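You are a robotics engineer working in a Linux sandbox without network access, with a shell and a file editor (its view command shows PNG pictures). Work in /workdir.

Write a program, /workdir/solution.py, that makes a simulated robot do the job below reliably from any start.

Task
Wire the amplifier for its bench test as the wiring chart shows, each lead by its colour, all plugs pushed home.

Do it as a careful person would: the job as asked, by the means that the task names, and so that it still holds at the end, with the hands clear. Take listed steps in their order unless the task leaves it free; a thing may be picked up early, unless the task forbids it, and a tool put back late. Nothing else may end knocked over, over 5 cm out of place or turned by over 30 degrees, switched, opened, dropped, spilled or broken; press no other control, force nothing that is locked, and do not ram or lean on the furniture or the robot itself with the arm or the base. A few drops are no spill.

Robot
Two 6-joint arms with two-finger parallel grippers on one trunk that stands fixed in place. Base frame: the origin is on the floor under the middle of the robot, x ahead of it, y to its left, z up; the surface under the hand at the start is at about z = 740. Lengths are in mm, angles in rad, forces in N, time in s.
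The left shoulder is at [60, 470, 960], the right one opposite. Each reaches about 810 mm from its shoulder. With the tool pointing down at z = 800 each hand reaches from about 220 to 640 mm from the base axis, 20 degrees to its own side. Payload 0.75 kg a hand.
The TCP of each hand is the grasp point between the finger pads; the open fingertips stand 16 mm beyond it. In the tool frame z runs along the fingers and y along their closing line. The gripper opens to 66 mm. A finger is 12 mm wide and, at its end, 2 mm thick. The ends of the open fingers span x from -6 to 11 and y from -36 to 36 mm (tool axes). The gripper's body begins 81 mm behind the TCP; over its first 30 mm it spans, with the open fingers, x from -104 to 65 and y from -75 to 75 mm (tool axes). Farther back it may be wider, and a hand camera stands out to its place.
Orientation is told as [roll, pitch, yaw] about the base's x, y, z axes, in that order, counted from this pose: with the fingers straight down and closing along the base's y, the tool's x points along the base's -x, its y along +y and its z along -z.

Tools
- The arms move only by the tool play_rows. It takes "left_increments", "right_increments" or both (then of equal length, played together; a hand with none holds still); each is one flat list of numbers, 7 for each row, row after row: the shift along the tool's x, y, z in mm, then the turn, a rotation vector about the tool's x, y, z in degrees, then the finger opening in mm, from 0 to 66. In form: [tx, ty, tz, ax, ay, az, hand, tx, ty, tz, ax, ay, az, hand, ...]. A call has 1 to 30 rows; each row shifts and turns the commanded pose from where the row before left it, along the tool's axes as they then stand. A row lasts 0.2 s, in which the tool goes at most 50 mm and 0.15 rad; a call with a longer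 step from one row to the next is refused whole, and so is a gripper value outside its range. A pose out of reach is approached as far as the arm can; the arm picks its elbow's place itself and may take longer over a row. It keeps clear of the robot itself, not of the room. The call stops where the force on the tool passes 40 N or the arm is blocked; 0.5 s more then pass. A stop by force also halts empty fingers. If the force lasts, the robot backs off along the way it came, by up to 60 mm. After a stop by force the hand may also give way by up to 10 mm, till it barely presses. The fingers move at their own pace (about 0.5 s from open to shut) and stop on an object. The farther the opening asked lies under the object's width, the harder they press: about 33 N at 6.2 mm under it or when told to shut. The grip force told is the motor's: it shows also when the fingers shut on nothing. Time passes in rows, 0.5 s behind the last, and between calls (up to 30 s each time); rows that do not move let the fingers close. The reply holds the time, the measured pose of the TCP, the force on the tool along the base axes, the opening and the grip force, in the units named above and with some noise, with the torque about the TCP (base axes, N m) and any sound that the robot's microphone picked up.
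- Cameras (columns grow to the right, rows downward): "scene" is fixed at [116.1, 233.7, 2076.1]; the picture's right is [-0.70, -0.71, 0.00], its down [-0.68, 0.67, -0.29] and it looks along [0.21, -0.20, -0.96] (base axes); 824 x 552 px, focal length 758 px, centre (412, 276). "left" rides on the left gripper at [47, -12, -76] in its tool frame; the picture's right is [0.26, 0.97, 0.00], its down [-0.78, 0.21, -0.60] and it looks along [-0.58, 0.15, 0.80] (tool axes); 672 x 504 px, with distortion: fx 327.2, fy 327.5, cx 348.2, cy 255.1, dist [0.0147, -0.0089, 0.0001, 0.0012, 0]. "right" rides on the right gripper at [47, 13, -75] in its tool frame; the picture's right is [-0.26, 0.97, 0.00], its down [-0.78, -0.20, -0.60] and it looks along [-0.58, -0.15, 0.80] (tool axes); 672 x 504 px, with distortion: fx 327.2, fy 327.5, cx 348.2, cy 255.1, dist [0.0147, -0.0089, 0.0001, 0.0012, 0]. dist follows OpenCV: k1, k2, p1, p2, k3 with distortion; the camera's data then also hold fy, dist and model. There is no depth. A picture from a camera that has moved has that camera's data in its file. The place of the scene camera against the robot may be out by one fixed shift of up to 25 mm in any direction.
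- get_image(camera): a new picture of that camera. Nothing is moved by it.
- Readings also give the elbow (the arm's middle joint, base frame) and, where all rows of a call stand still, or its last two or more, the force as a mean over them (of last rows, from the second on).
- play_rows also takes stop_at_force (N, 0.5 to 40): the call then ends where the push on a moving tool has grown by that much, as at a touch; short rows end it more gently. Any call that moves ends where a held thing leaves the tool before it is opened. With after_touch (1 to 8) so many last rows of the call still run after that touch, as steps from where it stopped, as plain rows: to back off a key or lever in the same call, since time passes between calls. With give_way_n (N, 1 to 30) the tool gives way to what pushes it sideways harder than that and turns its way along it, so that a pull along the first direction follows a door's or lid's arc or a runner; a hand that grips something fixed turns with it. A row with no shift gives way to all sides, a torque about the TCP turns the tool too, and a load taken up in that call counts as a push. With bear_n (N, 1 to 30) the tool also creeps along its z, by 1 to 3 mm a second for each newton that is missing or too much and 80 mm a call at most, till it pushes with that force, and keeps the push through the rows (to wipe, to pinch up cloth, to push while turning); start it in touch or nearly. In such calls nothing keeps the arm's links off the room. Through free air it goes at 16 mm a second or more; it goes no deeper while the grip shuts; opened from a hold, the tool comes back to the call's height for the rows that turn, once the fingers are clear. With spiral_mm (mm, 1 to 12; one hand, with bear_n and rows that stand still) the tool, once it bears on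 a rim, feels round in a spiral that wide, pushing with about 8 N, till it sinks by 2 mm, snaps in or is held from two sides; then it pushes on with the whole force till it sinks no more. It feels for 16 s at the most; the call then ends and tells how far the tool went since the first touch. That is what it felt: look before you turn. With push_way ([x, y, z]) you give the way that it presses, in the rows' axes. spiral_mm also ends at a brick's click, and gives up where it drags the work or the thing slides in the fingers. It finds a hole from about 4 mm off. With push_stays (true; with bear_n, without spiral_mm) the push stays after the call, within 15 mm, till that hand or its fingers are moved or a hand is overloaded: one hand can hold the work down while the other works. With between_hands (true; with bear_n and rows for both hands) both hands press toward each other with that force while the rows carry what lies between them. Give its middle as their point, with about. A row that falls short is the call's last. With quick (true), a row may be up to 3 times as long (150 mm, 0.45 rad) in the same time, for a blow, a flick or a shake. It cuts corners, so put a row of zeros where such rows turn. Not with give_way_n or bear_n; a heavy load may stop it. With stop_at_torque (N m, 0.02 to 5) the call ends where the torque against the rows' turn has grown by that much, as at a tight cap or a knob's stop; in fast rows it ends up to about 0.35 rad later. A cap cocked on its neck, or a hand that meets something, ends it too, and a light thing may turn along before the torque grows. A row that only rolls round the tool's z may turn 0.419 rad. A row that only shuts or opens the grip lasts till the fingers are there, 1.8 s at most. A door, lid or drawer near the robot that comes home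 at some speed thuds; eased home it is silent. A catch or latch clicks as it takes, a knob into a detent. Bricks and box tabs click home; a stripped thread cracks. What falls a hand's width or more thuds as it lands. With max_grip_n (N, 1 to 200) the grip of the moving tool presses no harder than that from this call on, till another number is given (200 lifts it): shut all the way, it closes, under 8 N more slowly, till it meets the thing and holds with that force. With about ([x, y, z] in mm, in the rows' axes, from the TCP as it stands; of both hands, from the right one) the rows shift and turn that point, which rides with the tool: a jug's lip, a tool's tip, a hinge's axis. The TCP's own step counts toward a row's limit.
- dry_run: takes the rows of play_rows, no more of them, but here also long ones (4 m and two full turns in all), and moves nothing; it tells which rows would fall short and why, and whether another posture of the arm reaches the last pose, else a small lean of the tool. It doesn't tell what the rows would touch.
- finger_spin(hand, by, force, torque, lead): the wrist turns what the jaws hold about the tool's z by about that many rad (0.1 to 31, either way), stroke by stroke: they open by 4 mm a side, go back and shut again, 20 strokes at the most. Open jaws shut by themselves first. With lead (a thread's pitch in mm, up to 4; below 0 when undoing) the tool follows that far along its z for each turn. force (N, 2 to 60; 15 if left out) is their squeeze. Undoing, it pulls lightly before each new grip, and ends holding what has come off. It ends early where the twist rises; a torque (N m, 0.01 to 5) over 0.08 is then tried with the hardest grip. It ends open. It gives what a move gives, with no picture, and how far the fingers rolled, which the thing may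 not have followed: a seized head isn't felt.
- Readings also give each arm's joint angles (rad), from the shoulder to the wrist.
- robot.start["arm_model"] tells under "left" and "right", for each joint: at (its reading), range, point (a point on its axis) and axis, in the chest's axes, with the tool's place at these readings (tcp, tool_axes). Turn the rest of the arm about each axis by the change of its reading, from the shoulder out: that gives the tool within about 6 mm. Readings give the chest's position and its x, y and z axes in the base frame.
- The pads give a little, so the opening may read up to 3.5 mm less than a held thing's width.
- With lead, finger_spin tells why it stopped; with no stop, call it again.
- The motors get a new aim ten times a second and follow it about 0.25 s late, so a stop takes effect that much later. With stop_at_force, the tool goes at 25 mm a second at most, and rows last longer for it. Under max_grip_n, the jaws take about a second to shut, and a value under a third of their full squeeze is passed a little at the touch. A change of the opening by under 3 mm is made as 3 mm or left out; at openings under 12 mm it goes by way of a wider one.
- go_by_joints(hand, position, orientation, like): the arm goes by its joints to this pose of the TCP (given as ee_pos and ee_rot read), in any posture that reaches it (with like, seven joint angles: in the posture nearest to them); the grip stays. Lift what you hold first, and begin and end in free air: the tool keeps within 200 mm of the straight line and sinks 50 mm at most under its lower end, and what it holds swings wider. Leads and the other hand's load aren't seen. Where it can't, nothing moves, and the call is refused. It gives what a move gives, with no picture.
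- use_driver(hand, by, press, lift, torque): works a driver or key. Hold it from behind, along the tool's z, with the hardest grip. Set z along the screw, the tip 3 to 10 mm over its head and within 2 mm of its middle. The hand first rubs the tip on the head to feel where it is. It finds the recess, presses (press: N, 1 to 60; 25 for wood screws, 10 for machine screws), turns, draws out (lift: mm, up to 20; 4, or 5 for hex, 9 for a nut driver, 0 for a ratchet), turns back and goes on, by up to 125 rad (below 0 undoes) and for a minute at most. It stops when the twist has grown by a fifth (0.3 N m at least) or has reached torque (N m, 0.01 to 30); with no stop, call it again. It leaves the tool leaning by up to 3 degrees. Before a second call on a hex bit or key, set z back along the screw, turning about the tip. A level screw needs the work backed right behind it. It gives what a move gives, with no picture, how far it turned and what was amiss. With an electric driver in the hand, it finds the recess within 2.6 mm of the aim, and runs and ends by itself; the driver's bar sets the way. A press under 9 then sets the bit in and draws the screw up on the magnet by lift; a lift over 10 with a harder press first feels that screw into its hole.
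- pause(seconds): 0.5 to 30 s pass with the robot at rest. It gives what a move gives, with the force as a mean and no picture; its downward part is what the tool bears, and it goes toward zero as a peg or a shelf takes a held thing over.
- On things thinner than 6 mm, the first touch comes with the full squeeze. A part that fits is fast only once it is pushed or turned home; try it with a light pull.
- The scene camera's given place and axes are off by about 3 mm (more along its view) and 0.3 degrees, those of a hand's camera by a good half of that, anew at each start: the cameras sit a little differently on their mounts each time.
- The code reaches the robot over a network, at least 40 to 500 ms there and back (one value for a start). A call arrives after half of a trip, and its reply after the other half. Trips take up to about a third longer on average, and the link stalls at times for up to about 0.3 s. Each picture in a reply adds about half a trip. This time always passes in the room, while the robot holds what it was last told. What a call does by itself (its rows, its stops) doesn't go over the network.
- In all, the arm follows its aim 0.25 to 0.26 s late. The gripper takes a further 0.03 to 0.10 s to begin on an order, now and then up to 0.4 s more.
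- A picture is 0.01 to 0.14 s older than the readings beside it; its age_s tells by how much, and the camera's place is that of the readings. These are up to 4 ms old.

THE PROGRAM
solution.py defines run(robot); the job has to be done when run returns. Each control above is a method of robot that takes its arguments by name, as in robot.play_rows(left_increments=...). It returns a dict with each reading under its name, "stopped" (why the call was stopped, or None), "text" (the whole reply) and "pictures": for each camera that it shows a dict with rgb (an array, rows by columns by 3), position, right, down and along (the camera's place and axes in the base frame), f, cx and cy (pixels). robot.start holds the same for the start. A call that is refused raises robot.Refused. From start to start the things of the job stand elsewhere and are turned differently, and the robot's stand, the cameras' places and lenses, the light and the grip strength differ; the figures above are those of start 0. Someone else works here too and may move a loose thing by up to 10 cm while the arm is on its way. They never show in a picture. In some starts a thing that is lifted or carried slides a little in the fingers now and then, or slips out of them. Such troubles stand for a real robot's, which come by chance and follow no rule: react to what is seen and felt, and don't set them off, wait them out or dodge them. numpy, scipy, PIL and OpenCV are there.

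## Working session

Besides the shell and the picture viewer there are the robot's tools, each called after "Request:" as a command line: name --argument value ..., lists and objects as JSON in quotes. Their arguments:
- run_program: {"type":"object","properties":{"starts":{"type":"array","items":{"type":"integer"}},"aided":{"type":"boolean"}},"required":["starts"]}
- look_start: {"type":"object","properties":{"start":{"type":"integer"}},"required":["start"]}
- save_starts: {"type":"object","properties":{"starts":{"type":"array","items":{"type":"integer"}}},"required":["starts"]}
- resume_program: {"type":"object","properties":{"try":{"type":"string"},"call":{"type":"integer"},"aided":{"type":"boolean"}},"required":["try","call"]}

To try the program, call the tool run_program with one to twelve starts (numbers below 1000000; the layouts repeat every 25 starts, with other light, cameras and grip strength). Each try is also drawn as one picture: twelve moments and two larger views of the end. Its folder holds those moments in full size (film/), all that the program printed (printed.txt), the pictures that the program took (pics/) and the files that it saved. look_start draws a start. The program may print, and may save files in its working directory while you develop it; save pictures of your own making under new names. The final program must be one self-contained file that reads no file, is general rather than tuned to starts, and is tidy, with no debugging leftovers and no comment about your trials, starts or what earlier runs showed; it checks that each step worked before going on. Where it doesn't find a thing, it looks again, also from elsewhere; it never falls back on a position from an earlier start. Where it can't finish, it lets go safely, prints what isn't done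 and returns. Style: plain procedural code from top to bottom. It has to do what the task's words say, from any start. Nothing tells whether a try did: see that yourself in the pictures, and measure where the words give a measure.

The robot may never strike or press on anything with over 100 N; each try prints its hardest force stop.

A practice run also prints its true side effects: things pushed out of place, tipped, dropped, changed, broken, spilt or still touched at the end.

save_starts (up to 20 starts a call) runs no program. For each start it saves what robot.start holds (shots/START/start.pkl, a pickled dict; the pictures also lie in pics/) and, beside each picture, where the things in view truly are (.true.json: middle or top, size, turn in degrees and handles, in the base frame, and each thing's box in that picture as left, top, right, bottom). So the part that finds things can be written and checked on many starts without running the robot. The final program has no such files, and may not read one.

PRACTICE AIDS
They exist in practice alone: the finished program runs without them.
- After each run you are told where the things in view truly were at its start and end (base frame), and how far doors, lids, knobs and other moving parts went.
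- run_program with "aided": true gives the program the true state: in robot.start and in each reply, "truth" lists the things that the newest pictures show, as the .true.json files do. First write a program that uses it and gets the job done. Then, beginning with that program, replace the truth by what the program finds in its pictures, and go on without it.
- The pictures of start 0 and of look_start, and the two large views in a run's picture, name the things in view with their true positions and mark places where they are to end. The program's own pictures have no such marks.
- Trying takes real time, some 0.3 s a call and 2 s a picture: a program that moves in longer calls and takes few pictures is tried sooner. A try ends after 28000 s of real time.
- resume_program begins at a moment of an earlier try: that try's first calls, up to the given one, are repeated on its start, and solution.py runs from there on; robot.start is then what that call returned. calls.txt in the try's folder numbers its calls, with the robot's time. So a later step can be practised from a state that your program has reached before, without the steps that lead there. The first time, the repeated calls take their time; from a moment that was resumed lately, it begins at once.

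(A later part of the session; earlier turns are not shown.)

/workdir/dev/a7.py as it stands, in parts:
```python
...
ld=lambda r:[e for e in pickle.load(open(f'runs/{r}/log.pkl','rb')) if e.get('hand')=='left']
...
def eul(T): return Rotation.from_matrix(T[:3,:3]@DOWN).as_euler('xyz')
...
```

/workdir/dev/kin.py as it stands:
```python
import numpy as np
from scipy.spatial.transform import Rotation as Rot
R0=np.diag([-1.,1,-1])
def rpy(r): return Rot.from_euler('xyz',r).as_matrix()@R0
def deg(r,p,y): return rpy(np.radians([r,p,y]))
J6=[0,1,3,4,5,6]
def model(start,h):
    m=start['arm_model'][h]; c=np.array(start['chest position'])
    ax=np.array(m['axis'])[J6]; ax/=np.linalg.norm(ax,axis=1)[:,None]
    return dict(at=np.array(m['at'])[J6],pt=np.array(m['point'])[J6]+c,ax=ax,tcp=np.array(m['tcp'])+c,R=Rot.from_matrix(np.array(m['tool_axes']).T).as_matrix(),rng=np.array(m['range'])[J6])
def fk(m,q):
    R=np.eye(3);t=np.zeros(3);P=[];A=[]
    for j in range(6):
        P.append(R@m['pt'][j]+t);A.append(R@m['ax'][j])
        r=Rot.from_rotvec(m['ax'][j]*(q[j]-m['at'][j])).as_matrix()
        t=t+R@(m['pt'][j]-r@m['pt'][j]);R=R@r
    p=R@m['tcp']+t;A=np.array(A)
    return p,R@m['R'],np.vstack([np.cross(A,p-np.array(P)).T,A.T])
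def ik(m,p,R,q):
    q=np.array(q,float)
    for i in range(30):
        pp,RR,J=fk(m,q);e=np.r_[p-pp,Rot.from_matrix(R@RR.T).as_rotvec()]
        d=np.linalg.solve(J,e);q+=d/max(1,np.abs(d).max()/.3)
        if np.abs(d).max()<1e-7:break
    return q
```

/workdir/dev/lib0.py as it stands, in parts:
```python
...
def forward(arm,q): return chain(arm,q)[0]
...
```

```bash
cd /workdir; cat >> dev/a7.py <<'E'
print('-----')
# orientation residual (measured with j1..j3 drag removed) against the commanded angles
rows=[]
for k,G in enumerate(S+[ld('007_start1')[:4]]):
    for e in G:
        A=forward(L,e['qa']);q=e['q'].copy();q[1]=e['qa'][1];rows.append(np.r_[k,eul(A),eul(forward(L,q))-eul(A)])
rows=np.array(rows);rows=rows[np.abs(rows[:,3])<.5]
for k in range(5):
  r=rows[rows[:,0]==k]
  for a in range(3):
    best=[]
    y=r[:,4+a]-r[:,4+a].mean()
    for per in np.r_[np.arange(.004,.03,.0001)]:
        z=(y*np.exp(-2j*np.pi*r[:,1+a]/per)).mean();best.append((abs(z)*2e3,per*1e3,np.angle(z)))
    z=(y*np.exp(-2j*np.pi*r[:,1+a]/.01)).mean()
    print(k,len(r),a,'std %.1f'%(y.std()*1e3),'best amp %.1f per %.1f ph %.1f'%max(best),' at .01: amp %.1f ph %.2f'%(abs(z)*2e3,np.angle(z)))
E
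python3 dev/a7.py | sed -n '/-----/,$p'
```

```text
-----
0 24 0 std 3.6 best amp 0.7 per 4.0 ph -2.2  at .01: amp 0.3 ph 1.34
0 24 1 std 2.7 best amp 1.5 per 12.5 ph -2.9  at .01: amp 0.1 ph 2.99
0 24 2 std 3.0 best amp 2.1 per 6.4 ph 1.4  at .01: amp 0.6 ph 0.97
1 79 0 std 3.5 best amp 1.1 per 18.9 ph -3.0  at .01: amp 0.2 ph -0.43
1 79 1 std 2.7 best amp 1.9 per 19.4 ph -3.0  at .01: amp 0.8 ph 1.78
1 79 2 std 3.7 best amp 2.5 per 29.6 ph 1.6  at .01: amp 0.9 ph 2.64
2 11 0 std 2.4 best amp 2.7 per 5.4 ph -1.2  at .01: amp 0.5 ph -1.29
2 11 1 std 3.3 best amp 4.3 per 4.2 ph 0.1  at .01: amp 2.7 ph 2.95
2 11 2 std 3.0 best amp 2.9 per 12.3 ph -0.2  at .01: amp 2.5 ph -2.10
3 14 0 std 2.4 best amp 2.5 per 13.5 ph -0.2  at .01: amp 1.8 ph -2.80
3 14 1 std 3.2 best amp 3.4 per 15.5 ph 0.8  at .01: amp 1.6 ph 0.43
3 14 2 std 3.5 best amp 4.1 per 8.2 ph 2.0  at .01: amp 3.0 ph 0.84
4 20 0 std 3.8 best amp 3.0 per 10.5 ph 0.3  at .01: amp 2.7 ph -0.04
4 20 1 std 5.1 best amp 4.2 per 16.3 ph 2.8  at .01: amp 0.8 ph 1.28
4 20 2 std 3.9 best amp 3.7 per 9.8 ph 2.4  at .01: amp 3.6 ph 1.29
```

```bash
cd /workdir; python3 dev/a3.py | head -8; cat dev/e2.py | head -60
```

```text
[ 1.52  3.07  1.77 -0.    0.07 -0.22  0.62] 
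 [-1.61 -0.44 -0.54  4.06  1.79  0.41  0.67  0.03 -1.6   0.06 -0.19 -0.01  0.15 -0.44 -0.26] 
 [-0.3  -1.09  0.58  1.73 -0.49 -2.1  -2.07 -0.28  0.96 -0.03 -0.07 -0.03 -0.47  0.15  0.18]
rms [0.23 0.3  0.23 0.03 0.06 0.08]
[ 1.65  3.57  1.66  0.01  0.03 -0.17  0.62] 
 [-1.65 -0.36 -0.48  4.11  1.82 -0.02  0.4  -0.56 -2.    0.14 -0.35 -0.44  0.2  -0.46 -0.25] 
 [-0.26 -1.04  0.55  1.75 -0.5  -0.31 -1.8  -1.67  1.21 -0.04 -0.12 -1.83 -0.41  0.12  0.16]
rms [0.23 0.3  0.23 0.03 0.06 0.08]
def run(robot):
    init(robot)
    rng=np.random.default_rng(0)
    move('right',[330,-400,950],deg(0,0,0))
    for p,o in [([380,200,900],(0,-15,-10)),([440,170,850],(0,-40,-5)),([440,130,830],(0,-35,0)),([470,130,810],(0,-30,0)),([470,80,810],(0,-30,0)),([440,40,830],(0,-35,-10)),([450,0,830],(0,-35,-15)),([400,0,880],(0,-25,-20)),([400,-40,860],(0,-35,-25)),([380,100,880],(0,-25,-30))]:
        move('left',p,deg(*o),hold=2); snap('left','rig')
    move('left',[470,100,820],deg(0,-25,0),hold=2)
    c=S['left']['p'].copy()
    for i in range(60):
        move('left',c+rng.normal(0,7,3),Rot.from_rotvec(np.radians(rng.normal(0,1.5,3))).as_matrix()@deg(0,-25,0),hold=1,tag='id')
        if i%5==0: snap('left','id')
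    move('left',[330,380,950],deg(0,0,0))
    for p,o in [([380,-400,900],(0,-15,0)),([440,-450,850],(0,-40,5)),([440,-400,830],(0,-35,0)),([470,-430,810],(0,-30,0)),([470,-350,810],(0,-30,0)),([440,-280,830],(0,-35,0)),([470,-230,810],(0,-30,0)),([450,-170,830],(0,-35,0)),([400,-170,880],(0,-25,0)),([400,-90,860],(0,-35,10)),([380,-300,880],(0,-25,30)),([380,-250,880],(0,-25,-20))]:
        move('right',p,deg(*o),hold=2); snap('right','rig')
    move('right',[470,-250,820],deg(0,-25,0),hold=2)
    c=S['right']['p'].copy()
    for i in range(60):
        move('right',c+rng.normal(0,7,3),Rot.from_rotvec(np.radians(rng.normal(0,1.5,3))).as_matrix()@deg(0,-25,0),hold=1,tag='id')
        if i%5==0: snap('right','id')
    move('right',[330,-450,950],deg(0,0,0))
    snap('scene')
    save()
```

```bash
cd /workdir; ls; ls dev; cat dev/lib0.py; cat dev/res0.py; cat dev/e7.py
```

```text
dev
pics
runs
shots
solution.py
st_.py
start0
v
a1.py
a2.py
a3.py
a4.py
a5.py
a6.py
a7.py
a8.py
ba.pkl
ba1.py
ba2.py
ba3.pkl
ba3.py
base.py
crop.py
e1.py
e2.py
e3.py
e4.py
e5.py
e6.py
e7.py
kin.py
lib0.py
mont.py
mosaic.png
p1.py
res0.py
tracks.pkl
vis.py
import numpy as np, pickle, time, cv2
from scipy.spatial.transform import Rotation
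np.set_printoptions(precision=2,suppress=True,linewidth=220)
DOWN = np.diag([-1.0, 1.0, -1.0])
JOINTS = [0, 1, 3, 4, 5, 6]
LOG=[]
def turn(v): return cv2.Rodrigues(np.asarray(v, float))[0]
def turn_vector(R): return Rotation.from_matrix(R).as_rotvec()
def pose(R, p):
    T = np.eye(4); T[:3, :3], T[:3, 3] = R, p
    return T
def inverse(T): return pose(T[:3, :3].T, -T[:3, :3].T @ T[:3, 3])
def hand_pose(p,tilt,yaw,roll=0):
    return pose(turn([0,0,np.radians(yaw)])@turn([np.radians(roll),0,0])@turn([0,-np.radians(tilt),0])@DOWN,p)
def difference(A,B): return np.r_[A[:3,3]-B[:3,3],turn_vector(A[:3,:3]@B[:3,:3].T)]
def chain(arm,q):
    T=np.eye(4);axes=[];points=[]
    for axis,point,angle in zip(arm['axes'],arm['points'],q-arm['at']):
        axes.append(T[:3,:3]@axis);points.append(T[:3,:3]@point+T[:3,3])
        R=turn(axis*angle);T=T@pose(R,point-R@point)
    return T@arm['tool'],np.array(axes),np.array(points)
def forward(arm,q): return chain(arm,q)[0]
def jacobian(arm,q):
    T,axes,points=chain(arm,q)
    return np.vstack([np.cross(axes,T[:3,3]-points).T,axes.T])
def solve(arm,T,q):
    q=np.array(q,float)
    for i in range(40):
        d=np.linalg.solve(jacobian(arm,q),difference(T,forward(arm,q)));q+=d/max(1,np.abs(d).max()/.2)
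        if np.abs(d).max()<1e-6:break
    return q
def read_pose(r,h): return pose(Rotation.from_euler('xyz',r[h+'_ee_rot']).as_matrix()@DOWN,r[h+'_ee_pos'])
def make_arm(robot,h):
    st=robot.start;m=st['arm_model'][h];c=np.array(st['chest position']);ax=np.array(m['axis'])[JOINTS]
    arm=dict(name=h,robot=robot,at=np.array(m['at'])[JOINTS],points=np.array(m['point'])[JOINTS]+c,axes=ax/np.linalg.norm(ax,axis=1)[:,None],
      tool=pose(Rotation.from_matrix(np.array(m['tool_axes']).T).as_matrix(),np.array(m['tcp'])+c),off=np.zeros(6),gap=66.)
    note(arm,st);arm['aim']=read_pose(st,h);arm['qa']=arm['q'].copy();return arm
def note(arm,r,tag=''):
    h=arm['name'];arm['r']=r;qp=arm.get('q');arm['q']=solve(arm,read_pose(r,h),np.array(r[h+'_joint angles'])[JOINTS])
    if qp is not None:
        arm['qa']=solve(arm,arm['aim'],arm['q']);T=true_pose(arm)
        extra=[l for l in r['text'].split('\n') if not l.startswith(('left_','right_','clock','chest')) and 'joints allow' not in l]
        print(f"{tag} t={r['clock']:.1f} p={T[:3,3]} rot={np.degrees(Rotation.from_matrix(T[:3,:3]@DOWN).as_euler('xyz'))} dq={np.round((arm['q']-qp)*1e3,1)} lag={np.round((arm['qa']-arm['q'])*1e3,1)} F={r[h+'_contact_force']} gap={r[h+'_finger_gap']} gf={r[h+'_grip_force']}",r['stopped'] or '',extra or '')
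        LOG.append(dict(tag=tag,hand=h,r=r,q=arm['q'].copy(),qa=arm['qa'].copy()))
def true_pose(arm): return forward(arm,arm['q']+arm['off'])
def play(arm,poses,gap=None,hold=0,tag='',**kw):
    arm['gap']=arm['gap'] if gap is None else gap
    rows=[]
    for T in poses+[poses[-1]]*hold:
        d=inverse(arm['aim'])@T;rows.append([*d[:3,3],*np.degrees(turn_vector(d[:3,:3])),arm['gap']]);arm['aim']=T
    for i in range(0,len(rows),30):
        r=arm['robot'].play_rows(**{arm['name']+'_increments':[float(x) for w in rows[i:i+30] for x in w]},**kw)
    note(arm,r,tag);return r
def joint_move(arm,q,n=None,step=25,**kw):
    q0=arm['qa'];d=difference(forward(arm,q),forward(arm,q0))
    n=n or int(np.ceil(max(np.linalg.norm(d[:3])/step,np.linalg.norm(d[3:])/.1,np.abs(q-q0).max()/.12,.1)))
    return play(arm,[forward(arm,q0+(q-q0)*(i+1)/n) for i in range(n)],**kw)
def sync(arm,q):
    T=forward(arm,q);r=arm['robot'].go_by_joints(hand=arm['name'],position=T[:3,3].tolist(),orientation=Rotation.from_matrix(T[:3,:3]@DOWN).as_euler('xyz').tolist())
    arm['aim']=T;note(arm,r,'sync')
def joints_for(arm,T): return solve(arm,T,arm['q']+arm['off'])-arm['off']
LAG=np.array([4,20,8,4,5,3])*1e-3
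def settle(arm,T,tol=.5,tries=5,tag='settle',step=6):
    for i in range(tries):
        d=difference(T,true_pose(arm))
        if np.linalg.norm(d[:3])<tol and np.linalg.norm(d[3:])<.01: break
        q=joints_for(arm,T);dq=q-arm['q'];lag=arm['qa']-arm['q'];s=np.sign(dq)
        new=np.where(np.abs(dq)<3e-4,lag,s*np.maximum(s*lag,LAG*.7))
        joint_move(arm,q+new,step=step,hold=1,tag=tag)
    print('   err',difference(T,true_pose(arm))*[1,1,1,57.3,57.3,57.3])
def snap(arm,tag=''):
    r=arm['robot'].get_image(camera=arm['name']);LOG.append(dict(tag=tag,cam=arm['name'],r=r,last=arm['r'],q=arm['q'].copy()));return r
def save(): pickle.dump(LOG,open('log.pkl','wb'))
def restore(robot,run):
    G=pickle.load(open(f'/workdir/runs/{run}/log.pkl','rb'));now=robot.start;print(list(now.keys()))
    class Rb: start=G[0]['r']
    L=make_arm(Rb,'left');L['robot']=robot;L['off']=np.radians([-1.61,-.44+.15*-.9,-.54+.4,4.06,1.79+.2,.41])
    e=[e for e in G if e.get('hand')=='left'][-1];L['q']=e['q'];L['qa']=e['qa'];L['aim']=forward(L,e['qa']);L['gap']=0.;L['r']=e['r']
    return L
STIFF=np.array([190,330,385,70,140,20.])
def step(arm,q,F=0,way=None,tag='',n=1,hold=1):
    dq=q-arm['q']
    if F and -2e-3<dq[1]<4e-4: dq[1]=4e-4
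    lag=arm['qa']-arm['q']
    J=jacobian(arm,arm['q']);load=(J[:3].T@way)*F/1000/STIFF if F else np.zeros(6)
    was=lag-arm.get('load',0)
    new=np.where(dq>3e-4,arm['lp'],np.where(dq<-3e-4,arm['lm'],was))
    qp=arm['q'].copy();arm['load']=load
    r=joint_move(arm,q+new+load,n=n,hold=hold,tag=tag)
    return r,arm['q']-qp,dq
def learn(arm,moved,dq,g=np.array([.5,.8,.7,.3,.3,.3])):
    lag=arm['qa']-arm['q']-arm['load']
    arm['lp']+=np.where(dq>3e-4,g*(lag-arm['lp']),0);arm['lm']+=np.where(dq<-3e-4,g*(lag-arm['lm']),0)
def run(robot):
    L=restore(robot,'006_start1')
    L['lp']=np.array([2,-4,2,2,2,2])*1e-3;L['lm']=np.array([-2,-46,-15,-2,-2,-2])*1e-3
    G=[e for e in pickle.load(open('/workdir/runs/007_start1/log.pkl','rb')) if e['tag']=='x-27'][0]
    T=forward(L,G['q']+L['off']);S=np.array([550.7,160.9,783.7])
    tip=(inverse(T)@np.r_[S+[-1.5,1.1,-2.4],1])[:3];print(tip)
    way=np.array([1,0,0.]);R0=hand_pose([0,0,0],31,.3)[:3,:3]
    def err(): return (true_pose(L)@np.r_[tip,1])[:3]-S
    def aim(x):
        R=true_pose(L)[:3,:3];R=turn(turn_vector(R0@R.T)*.5)@R
        return joints_for(L,pose(R,S+way*x-R@tip))
    for x in (-16,-16,-14,-11,-9,-7,-5.5,-4,-3,-2,-1):
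        r,m,dq=step(L,aim(x),tag=f'x{x}');learn(L,m,dq);print('      tip',err(),L['lp']*1e3,L['lm']*1e3)
    snap(L)
    F=0
    for i in range(26):
        x0=err()[0]
        r,m,dq=step(L,aim(x0+1.2),F,way,tag=f'F{F}');e=err();print('      tip',e)
        if e[0]-x0<.6: F+=2.5
        if i%3==2: snap(L)
        if F>32 or r['stopped']: break
    snap(L)
    for f in (F*.5,0): step(L,aim(err()[0]+.5),f,way,tag='relax',n=2);print('      tip',err())
    play(L,[L['aim']],gap=30,hold=3,tag='open');snap(L)
    save()
```

```bash
cd /workdir; cat dev/p1.py; cat dev/vis.py; cat dev/ba3.py; cat dev/mont.py; cat dev/crop.py
```

```text
import sys;exec(open('dev/lib0.py').read());exec(open('dev/vis.py').read())
from scipy.optimize import least_squares
G0=pickle.load(open('runs/006_start1/log.pkl','rb'))
class Rb: start=G0[0]['r']
L=make_arm(Rb,'left');L['off']=np.radians([-1.61,-.575,-.14,4.06,1.99,.41])
def views(run):
    out=[]
    for e in pickle.load(open(f'runs/{run}/log.pkl','rb')):
        if 'cam' in e:
            p=e['r']['pictures'][e['cam']];c,R=campose(p);T=read_pose(e['last'],e['cam']);M=inverse(T)@pose(R,c)
            out.append((e['tag'],p,M,forward(L,e['q']+L['off'])))
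    return out
V=views('006_start1');V9=views('009_start1')
for v in V+V9: print(v[0],v[2][:3,3],v[2][:3,2]*100)
a=np.linspace(0,2*np.pi,32,endpoint=False)
def ring(s,r,n=2):
    c,si=np.cos(a),np.sin(a);k=(np.abs(c)**n+np.abs(si)**n)**(-1/n)
    return np.c_[np.full(len(a),s),r*k*c,r*k*si]
def parts(d):
    lb,n,r0,r1,w,e=d
    return [np.vstack([ring(0,w-e,n),ring(-e,w,n),ring(-lb+e,w,n),ring(-lb,w-e,n)]),np.vstack([ring(-lb,r0),ring(-lb-12,r1)]),np.vstack([ring(-lb-12,2),ring(-lb-18,2)])]
def sdist(uv,pts):
    h=pts[cv2.convexHull(pts.astype(np.float32),returnPoints=False)[:,0]];e=np.roll(h,-1,0)-h;n=np.c_[e[:,1],-e[:,0]];n/=np.linalg.norm(n,axis=1)[:,None]+1e-9
    if ((h.mean(0)-h[0])@n[0])>0:n=-n
    return (uv@n.T-(h*n).sum(1)).max(1)
def plugpose(x): return pose(turn([0,0,x[3]])@turn([0,x[4],0])@turn([x[5],0,0]),x[:3])
def blue(im):
    f=im.astype(float);return np.clip(((f[...,2]-f[...,0]))/(cv2.dilate((f[...,2]-f[...,0]),np.ones((5,5)))+1e-3).clip(35),0,1)
def yellow(im):
    f=im.astype(float);g=f[...,0]-f[...,2];return np.clip(g/(cv2.dilate(g,np.ones((5,5)))).clip(35),0,1)
def setup(p,C,x,d,col):
    P=plugpose(x);pp=[proj(p,(C[:3,3],C[:3,:3]),X@P[:3,:3].T+P[:3,3]) for X in parts(d)]
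    g=np.mgrid[0:504,0:672][::-1].reshape(2,-1).T.astype(float);lo=np.vstack(pp).min(0)-10;hi=np.vstack(pp).max(0)+10;g=g[((g>lo)&(g<hi)).all(1)]
    g=g[np.abs(np.minimum(sdist(g,pp[0]),sdist(g,pp[1])))<7]
    return p,C,g,col(p['rgb'])[g[:,1].astype(int),g[:,0].astype(int)]
def res(o,x,d,sig):
    p,C,g,m=o;P=plugpose(x);s=np.min([sdist(g,proj(p,(C[:3,3],C[:3,:3]),X@P[:3,:3].T+P[:3,3])) for X in parts(d)],0)
    return 1/(1+np.exp(np.clip(s/sig,-30,30)))-m
def draw(p,C,x,d,pin=(14,1.75)):
    P=plugpose(x);ps=parts(d)+[np.vstack([ring(0,pin[1]),ring(pin[0]-1.5,pin[1]),ring(pin[0]-.5,pin[1]*.7),ring(pin[0],.3)])]
    pp=[proj(p,(C[:3,3],C[:3,:3]),X@P[:3,:3].T+P[:3,3]) for X in ps];c=(np.vstack(pp).min(0)+np.vstack(pp).max(0))/2;o=(c-70).astype(int).clip(0)
    im=cv2.resize(p['rgb'][o[1]:o[1]+140,o[0]:o[0]+140],None,fx=4.5,fy=4.5,interpolation=cv2.INTER_CUBIC)
    for u in pp: cv2.polylines(im,[cv2.convexHull((((u-o+.5)*4.5-.5)*16).astype(np.int32))],True,(255,0,255),1,cv2.LINE_AA,4)
    out=np.zeros((630,630,3),np.uint8);out[:im.shape[0],:im.shape[1]]=im;return out[::-1,::-1]
if __name__=='__main__':
    d=np.array([30,4,4.3,2.9,6.5,.7]);x=np.array([428,-17,750,-np.pi/2,0,0])
    Cs=[v[3]@v[2] for v in V]
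    for sig in (3,1.5,.6):
        O=[setup(V[i][1],Cs[i],x,d,blue) for i in (0,1,2)]
        r=least_squares(lambda z:np.concatenate([res(o,z[:6],d,sig) for o in O]),x,x_scale=[1,1,1,.03,.03,.1],loss='soft_l1',f_scale=.3);x=r.x;print(x[:3],np.degrees(x[3:]),r.cost)
    # shape from the in-hand view + near views, each with its own pose
    H=hand_pose([0,0,0],25,0)
    xs=[x.copy(),x.copy(),np.array([14,0,-12.5,0,0,0.])];CC=[Cs[1],Cs[2],H@V[4][2]];PP=[V[1][1],V[2][1],V[4][1]]
    for sig in (3,1.5,.6):
        o=setup(PP[2],CC[2],xs[2],d,blue);xs[2]=least_squares(lambda z:res(o,z,d,sig),xs[2],x_scale=[1,1,1,.03,.03,.1],loss='soft_l1',f_scale=.3).x;print(xs[2][:3],np.degrees(xs[2][3:]))
    for it in range(2):
        O=[setup(p,C,x,d,blue) for p,C,x in zip(PP,CC,xs)]
        f=lambda z:np.concatenate([res(o,z[5+6*i:11+6*i],np.r_[z[:4],6.5,z[4]],.45) for i,o in enumerate(O)])
        r=least_squares(f,np.r_[d[[0,1,2,3,5]],np.ravel(xs)],x_scale=[1,1,.3,.3,.3]+[1,1,1,.03,.03,.1]*3,loss='soft_l1',f_scale=.3);z=r.x;d=np.r_[z[:4],6.5,z[4]];xs=z[5:].reshape(3,6)
        print(d,r.cost);[print(x[:3],np.degrees(x[3:])) for x in xs]
    cv2.imwrite('v/m1.png',np.hstack([draw(p,C,x,d) for p,C,x in zip(PP,CC,xs)])[...,::-1])
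import numpy as np, cv2
def K(p): return np.array([[p['f'],0,p['cx']],[0,p.get('fy',p['f']),p['cy']],[0,0,1.]])
def D(p): return np.array(p.get('dist',np.zeros(5)),float)
def campose(p):
    R=np.array([p['right'],p['down'],p['along']],float).T;u,_,v=np.linalg.svd(R)
    return np.array(p['position'],float),u@v
def proj(p,pose,X):
    X=np.asarray(X,float);c=(X-pose[0])@pose[1];z=np.maximum(c[...,2],1e-3);x=c[...,0]/z;y=c[...,1]/z
    k1,k2,p1,p2,k3=D(p);r=np.minimum(x*x+y*y,3);g=1+k1*r+k2*r*r
    return np.stack([p['f']*(x*g+2*p1*x*y+p2*(r+2*x*x))+p['cx'],p.get('fy',p['f'])*(y*g+p1*(r+2*y*y)+2*p2*x*y)+p['cy']],-1)
def rays(p,pose,uv):
    n=cv2.undistortPoints(np.asarray(uv,float).reshape(-1,1,2),K(p),D(p)).reshape(-1,2)
    return np.c_[n,np.ones(len(n))]@pose[1].T
def warp(p,pose,X,img=None,interp=cv2.INTER_CUBIC):
    uv=proj(p,pose,X).astype(np.float32)
    return cv2.remap(p['rgb'] if img is None else img,uv[...,0],uv[...,1],interp)
import pickle,sys; sys.path.insert(0,'dev')
from kin import *; from vis import *
import scipy.sparse as sp, scipy.sparse.linalg as spl
np.set_printoptions(precision=2,suppress=True,linewidth=200)
E,ci,pi,uv,X0,mask=pickle.load(open('dev/tracks.pkl','rb'))
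P=[e['r']['pictures'][e['cam']] for e in E];N=len(P)
C=np.array([campose(p)[0] for p in P]);RC=np.array([campose(p)[1] for p in P])
TCP=np.array([e['last'][e['cam']+'_ee_pos'] for e in E]);side=np.array([e['cam']=='right' for e in E])*1
yaw=np.radians(float(sys.argv[1]));u=np.array([np.sin(yaw),-np.cos(yaw),0]);nn=np.array([np.cos(yaw),np.sin(yaw),0]);up=np.array([0,0,1.])
def poses(a):
    R=Rot.from_rotvec(a[:,3:]/100).as_matrix();return TCP+a[:,:3]+np.einsum('nij,nj->ni',R,C-TCP),R@RC
def solve(ci,pi,uv,Y0,a,o,its):
    nu=cv2.undistortPoints(uv.reshape(-1,1,2),K(P[0]),D(P[0])).reshape(-1,2);M=len(Y0);Y=Y0.copy();n=len(ci)
    def res(a,Y):
        X=o+Y[:,:1]*u+Y[:,1:]*up
        c,R=poses(a);q=np.einsum('ni,nij->nj',X[pi]-c[ci],R[ci]);return ((q[:,:2]/q[:,2:]-nu)*327)
    # GP prior: errors smooth in tcp position, per arm
    d2=((TCP[:,None]-TCP[None])**2).sum(2)/300**2+((RC[:,None]-RC[None])**2).sum((2,3))/1.5
    Kk=(side[:,None]==side[None])*np.exp(-d2/2)+np.eye(N)*.01
    Q=sp.block_diag([np.kron(np.linalg.inv(Kk),np.diag([1/5**2]*3+[1/5**2]*3)),sp.eye(2*M)/100**2])
    for it in range(its):
        r=res(a,Y);w=1/(1+(r**2).sum(1)/max(.6,15*.75**it)**2)/.3
        rows=[];cols=[];val=[]
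        for k in range(8):
            da=np.zeros(6);dx=np.zeros(2)
            if k<6: da[k]=1e-4
            else: dx[k-6]=1e-4
            d=(res(a+da,Y+dx)-r)/1e-4*w[:,None]
            for b in range(2): rows.append(np.arange(n)*2+b);cols.append(ci*6+k if k<6 else N*6+pi*2+k-6);val.append(d[:,b])
        J=sp.csr_matrix((np.concatenate(val),(np.concatenate(rows),np.concatenate(cols))),shape=(2*n,N*6+M*2))
        x=np.r_[a.ravel(),(Y-Y0).ravel()]
        d=spl.spsolve((J.T@J+Q).tocsc(),-J.T@(r*w[:,None]).ravel()-Q@x)
        a=a+d[:N*6].reshape(N,6);Y+=d[N*6:].reshape(M,2)
    print('med res',np.median(np.linalg.norm(res(a,Y),axis=1)),'meanpos',[(a[side==s,:3].mean(0)) for s in (0,1)])
    return a,Y
o=np.array([560,-176,740.])
Y0=np.c_[(X0-o)@u,X0[:,2]-740]
a,Y=solve(ci,pi,uv,Y0,np.zeros((N,6)),o,25)
for k in range(3):
    o=o-nn*(a[:,:3]@nn).mean();a[:,:3]-=nn*(a[:,:3]@nn).mean();a,Y=solve(ci,pi,uv,Y,a,o,20)
print(o)
sc=4;uu,vv=np.meshgrid(np.arange(-440,360,1/sc),np.arange(125,-5,-1/sc));X=o+uu[...,None]*u+vv[...,None]*up
def rect(a):
    c,R=poses(a);W=[];Ms=[]
    for i,(p,e) in enumerate(zip(P,E)):
        ps=(c[i],R[i]);W.append(warp(p,ps,X));m=warp(p,ps,X,mask[e['cam']],cv2.INTER_NEAREST);dd=np.linalg.norm(X-ps[0],axis=2);m[dd>380]=0
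        Ms.append((m*((ps[0]-X)@-nn/dd**2*150)**4).astype(np.float32))
    return W,Ms
for rep in range(3):
    W,Ms=rect(a)
    G=[]
    for w in W:
        g=cv2.cvtColor(w,cv2.COLOR_RGB2GRAY).astype(np.float32);g=np.log(cv2.GaussianBlur(g,(0,0),1.5)+10);G.append(g-cv2.GaussianBlur(g,(0,0),10))
    c,R=poses(a);ci=[];pi=[];uv=[];Y0=[];r=26;s=[24,10,6][rep]
    ok=[cv2.erode((m>0).astype(np.uint8),np.ones((2*r+9,2*r+9))) for m in Ms]
    for y in range(r+s+20,int(100*sc),16):
        for x in range(r+s,X.shape[1]-r-s,16):
            ids=[i for i in range(N) if ok[i][y,x]]
            if len(ids)<2: continue
            b=max(ids,key=lambda i:Ms[i][y,x]);t=G[b][y-r:y+r+1,x-r:x+r+1]
            gy,gx=np.gradient(t[8:-8,8:-8]);ev=np.linalg.eigvalsh(np.cov(gx.ravel(),gy.ravel()))
            if ev[0]<4e-4: continue
            obs=[]
            for i in ids:
                m=cv2.matchTemplate(G[i][y-r-s:y+r+s+1,x-r-s:x+r+s+1],t,cv2.TM_CCOEFF_NORMED);_,v,_,(mx,my)=cv2.minMaxLoc(m)
                if v<.85 or min(mx,my)<1 or max(mx,my)>=2*s: continue
                f=lambda z:(z[0]-z[2])/2/(z[0]-2*z[1]+z[2])
                dx=mx-s+f(m[my,mx-1:mx+2]);dy=my-s+f(m[my-1:my+2,mx])
                obs.append((i,proj(P[i],(c[i],R[i]),X[y,x]+dx/sc*u-dy/sc*up)))
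            if len(obs)>1:
                for i,q in obs: ci.append(i);pi.append(len(Y0));uv.append(q)
                Y0.append([uu[y,x],vv[y,x]])
    print(np.bincount(ci))
    a,Y=solve(np.array(ci),np.array(pi),np.array(uv),np.array(Y0),a,o,22)
for e,t,b in zip(E,TCP,a):
    if e['tag']=='rig':print(e['cam'],e['tag'],t,'dp',b[:3],'drot',np.degrees(b[3:]/100))
W,Ms=rect(a)
mos=sum(w*m[...,None]**2 for w,m in zip(W,Ms))/(sum(m**2 for m in Ms)[...,None]+1e-20)
mos=np.clip(mos,0,255).astype(np.uint8);cv2.imwrite('dev/mosaic.png',mos[...,::-1]);h=mos.shape[1]//2
cv2.imwrite('v/a.png',np.vstack([mos[:,:h],mos[:,h:]])[...,::-1])
pickle.dump((poses(a),o,u),open('dev/ba3.pkl','wb'))
import sys
from PIL import Image, ImageDraw
# usage: mont.py out cols scale files...
out,cols,sc=sys.argv[1],int(sys.argv[2]),float(sys.argv[3]);fs=sys.argv[4:]
ims=[Image.open(f).convert('RGB') for f in fs]
ims=[i.rotate(180) if ('left' in f or 'right' in f) else i for i,f in zip(ims,fs)]
w,h=int(672*sc),int(504*sc)
M=Image.new('RGB',(w*cols,h*((len(ims)+cols-1)//cols)))
for k,(i,f) in enumerate(zip(ims,fs)):
    i=i.resize((w,h),Image.LANCZOS);ImageDraw.Draw(i).text((3,3),f.split('/')[-1],fill=(255,255,0));M.paste(i,(w*(k%cols),h*(k//cols)))
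M.save(out)
import sys
from PIL import Image, ImageDraw
# usage: crop.py out cols scale x0 y0 x1 y1 files... (coords in upright picture)
out,cols,sc=sys.argv[1],int(sys.argv[2]),float(sys.argv[3]);b=list(map(int,sys.argv[4:8]));fs=sys.argv[8:]
w,h=int((b[2]-b[0])*sc),int((b[3]-b[1])*sc)
M=Image.new('RGB',(w*cols,h*((len(fs)+cols-1)//cols)))
for k,f in enumerate(fs):
    i=Image.open(f).convert('RGB').rotate(180).crop(b).resize((w,h),Image.LANCZOS);ImageDraw.Draw(i).text((3,3),f.split('/')[-1],fill=(255,255,0));M.paste(i,(w*(k%cols),h*(k//cols)))
M.save(out)
```

View /workdir/start0/pics/000_scene.png

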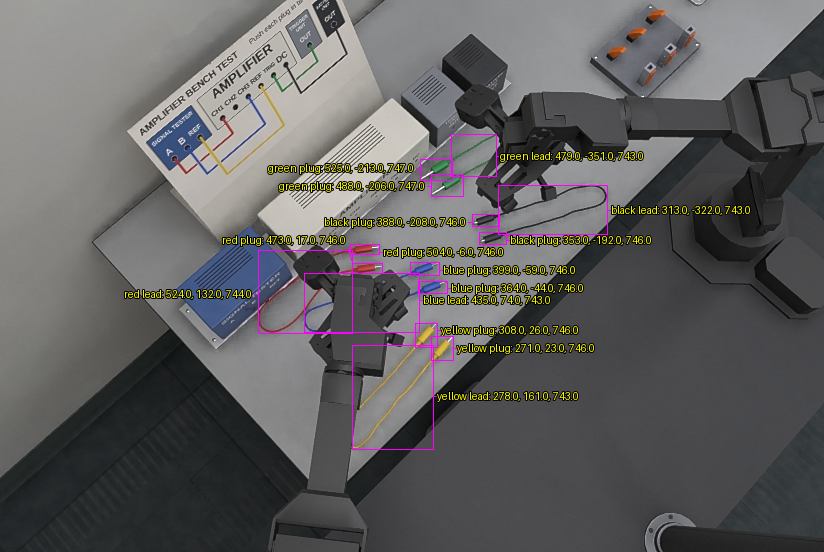

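View /workdir/dev/mosaic.png

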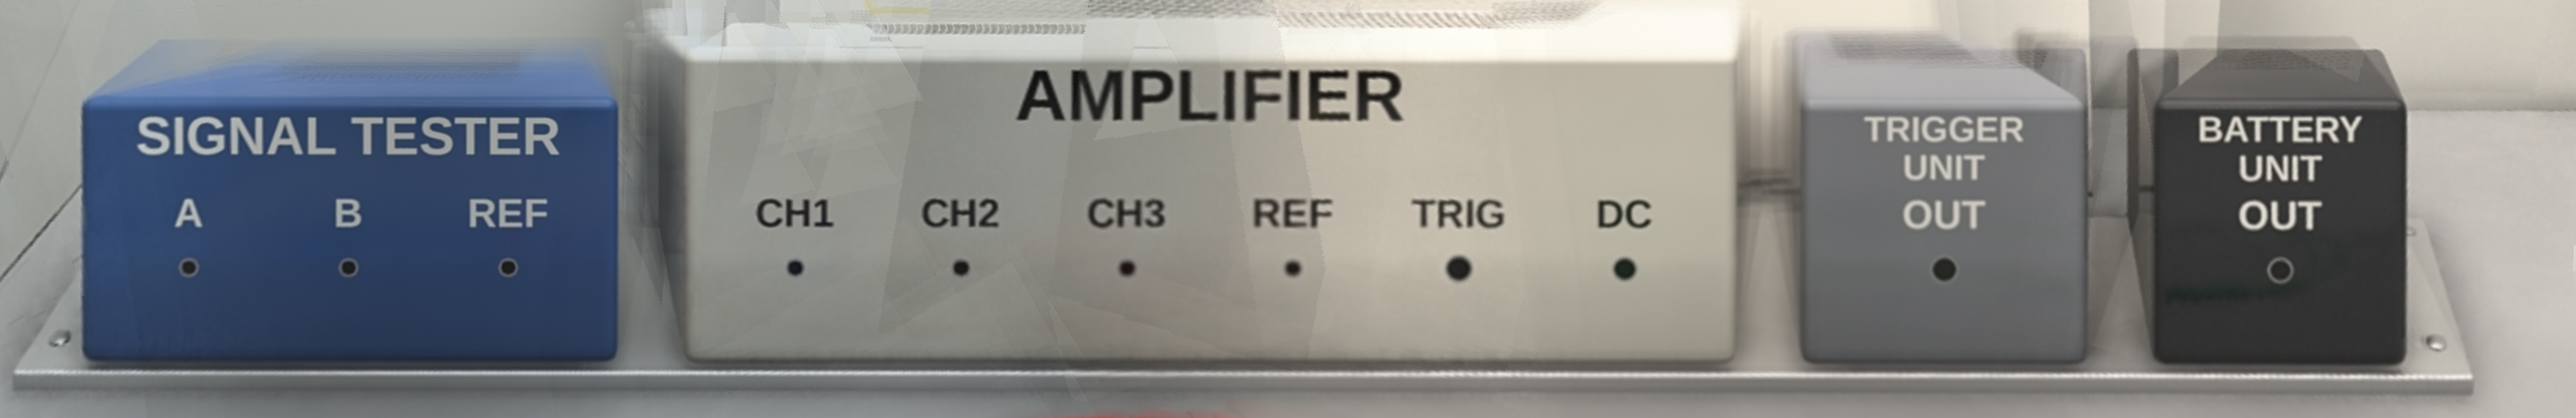

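```bash
cd /workdir; ls runs/006_start1/pics runs/005_start1/pics | head -90; python dev/mont.py v/a.png 3 0.9 $(ls runs/006_start1/pics/*left.png | head -9)
```

```text
runs/005_start1/pics:
000_left.json
000_left.png
000_right.json
000_right.png
000_scene.json
000_scene.png
003_left.json
003_left.png
006_left.json
006_left.png
008_left.json
008_left.png
010_left.json
010_left.png
013_left.json
013_left.png
015_left.json
015_left.png
017_left.json
017_left.png
020_left.json
020_left.png
022_left.json
022_left.png
024_left.json
024_left.png
028_left.json
028_left.png
035_left.json
035_left.png
042_left.json
042_left.png
049_left.json
049_left.png
056_left.json
056_left.png
063_left.json
063_left.png
070_left.json
070_left.png
077_left.json
077_left.png
084_left.json
084_left.png
091_left.json
091_left.png
098_left.json
098_left.png
105_left.json
105_left.png
113_right.json
113_right.png
116_right.json
116_right.png
118_right.json
118_right.png
120_right.json
120_right.png
123_right.json
123_right.png
125_right.json
125_right.png
127_right.json
127_right.png
130_right.json
130_right.png
132_right.json
132_right.png
134_right.json
134_right.png
137_right.json
137_right.png
139_right.json
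139_right.png
143_right.json
143_right.png
149_right.json
149_right.png
156_right.json
156_right.png
163_right.json
163_right.png
170_right.json
170_right.png
176_right.json
176_right.png
183_right.json
183_right.png
190_right.json
```

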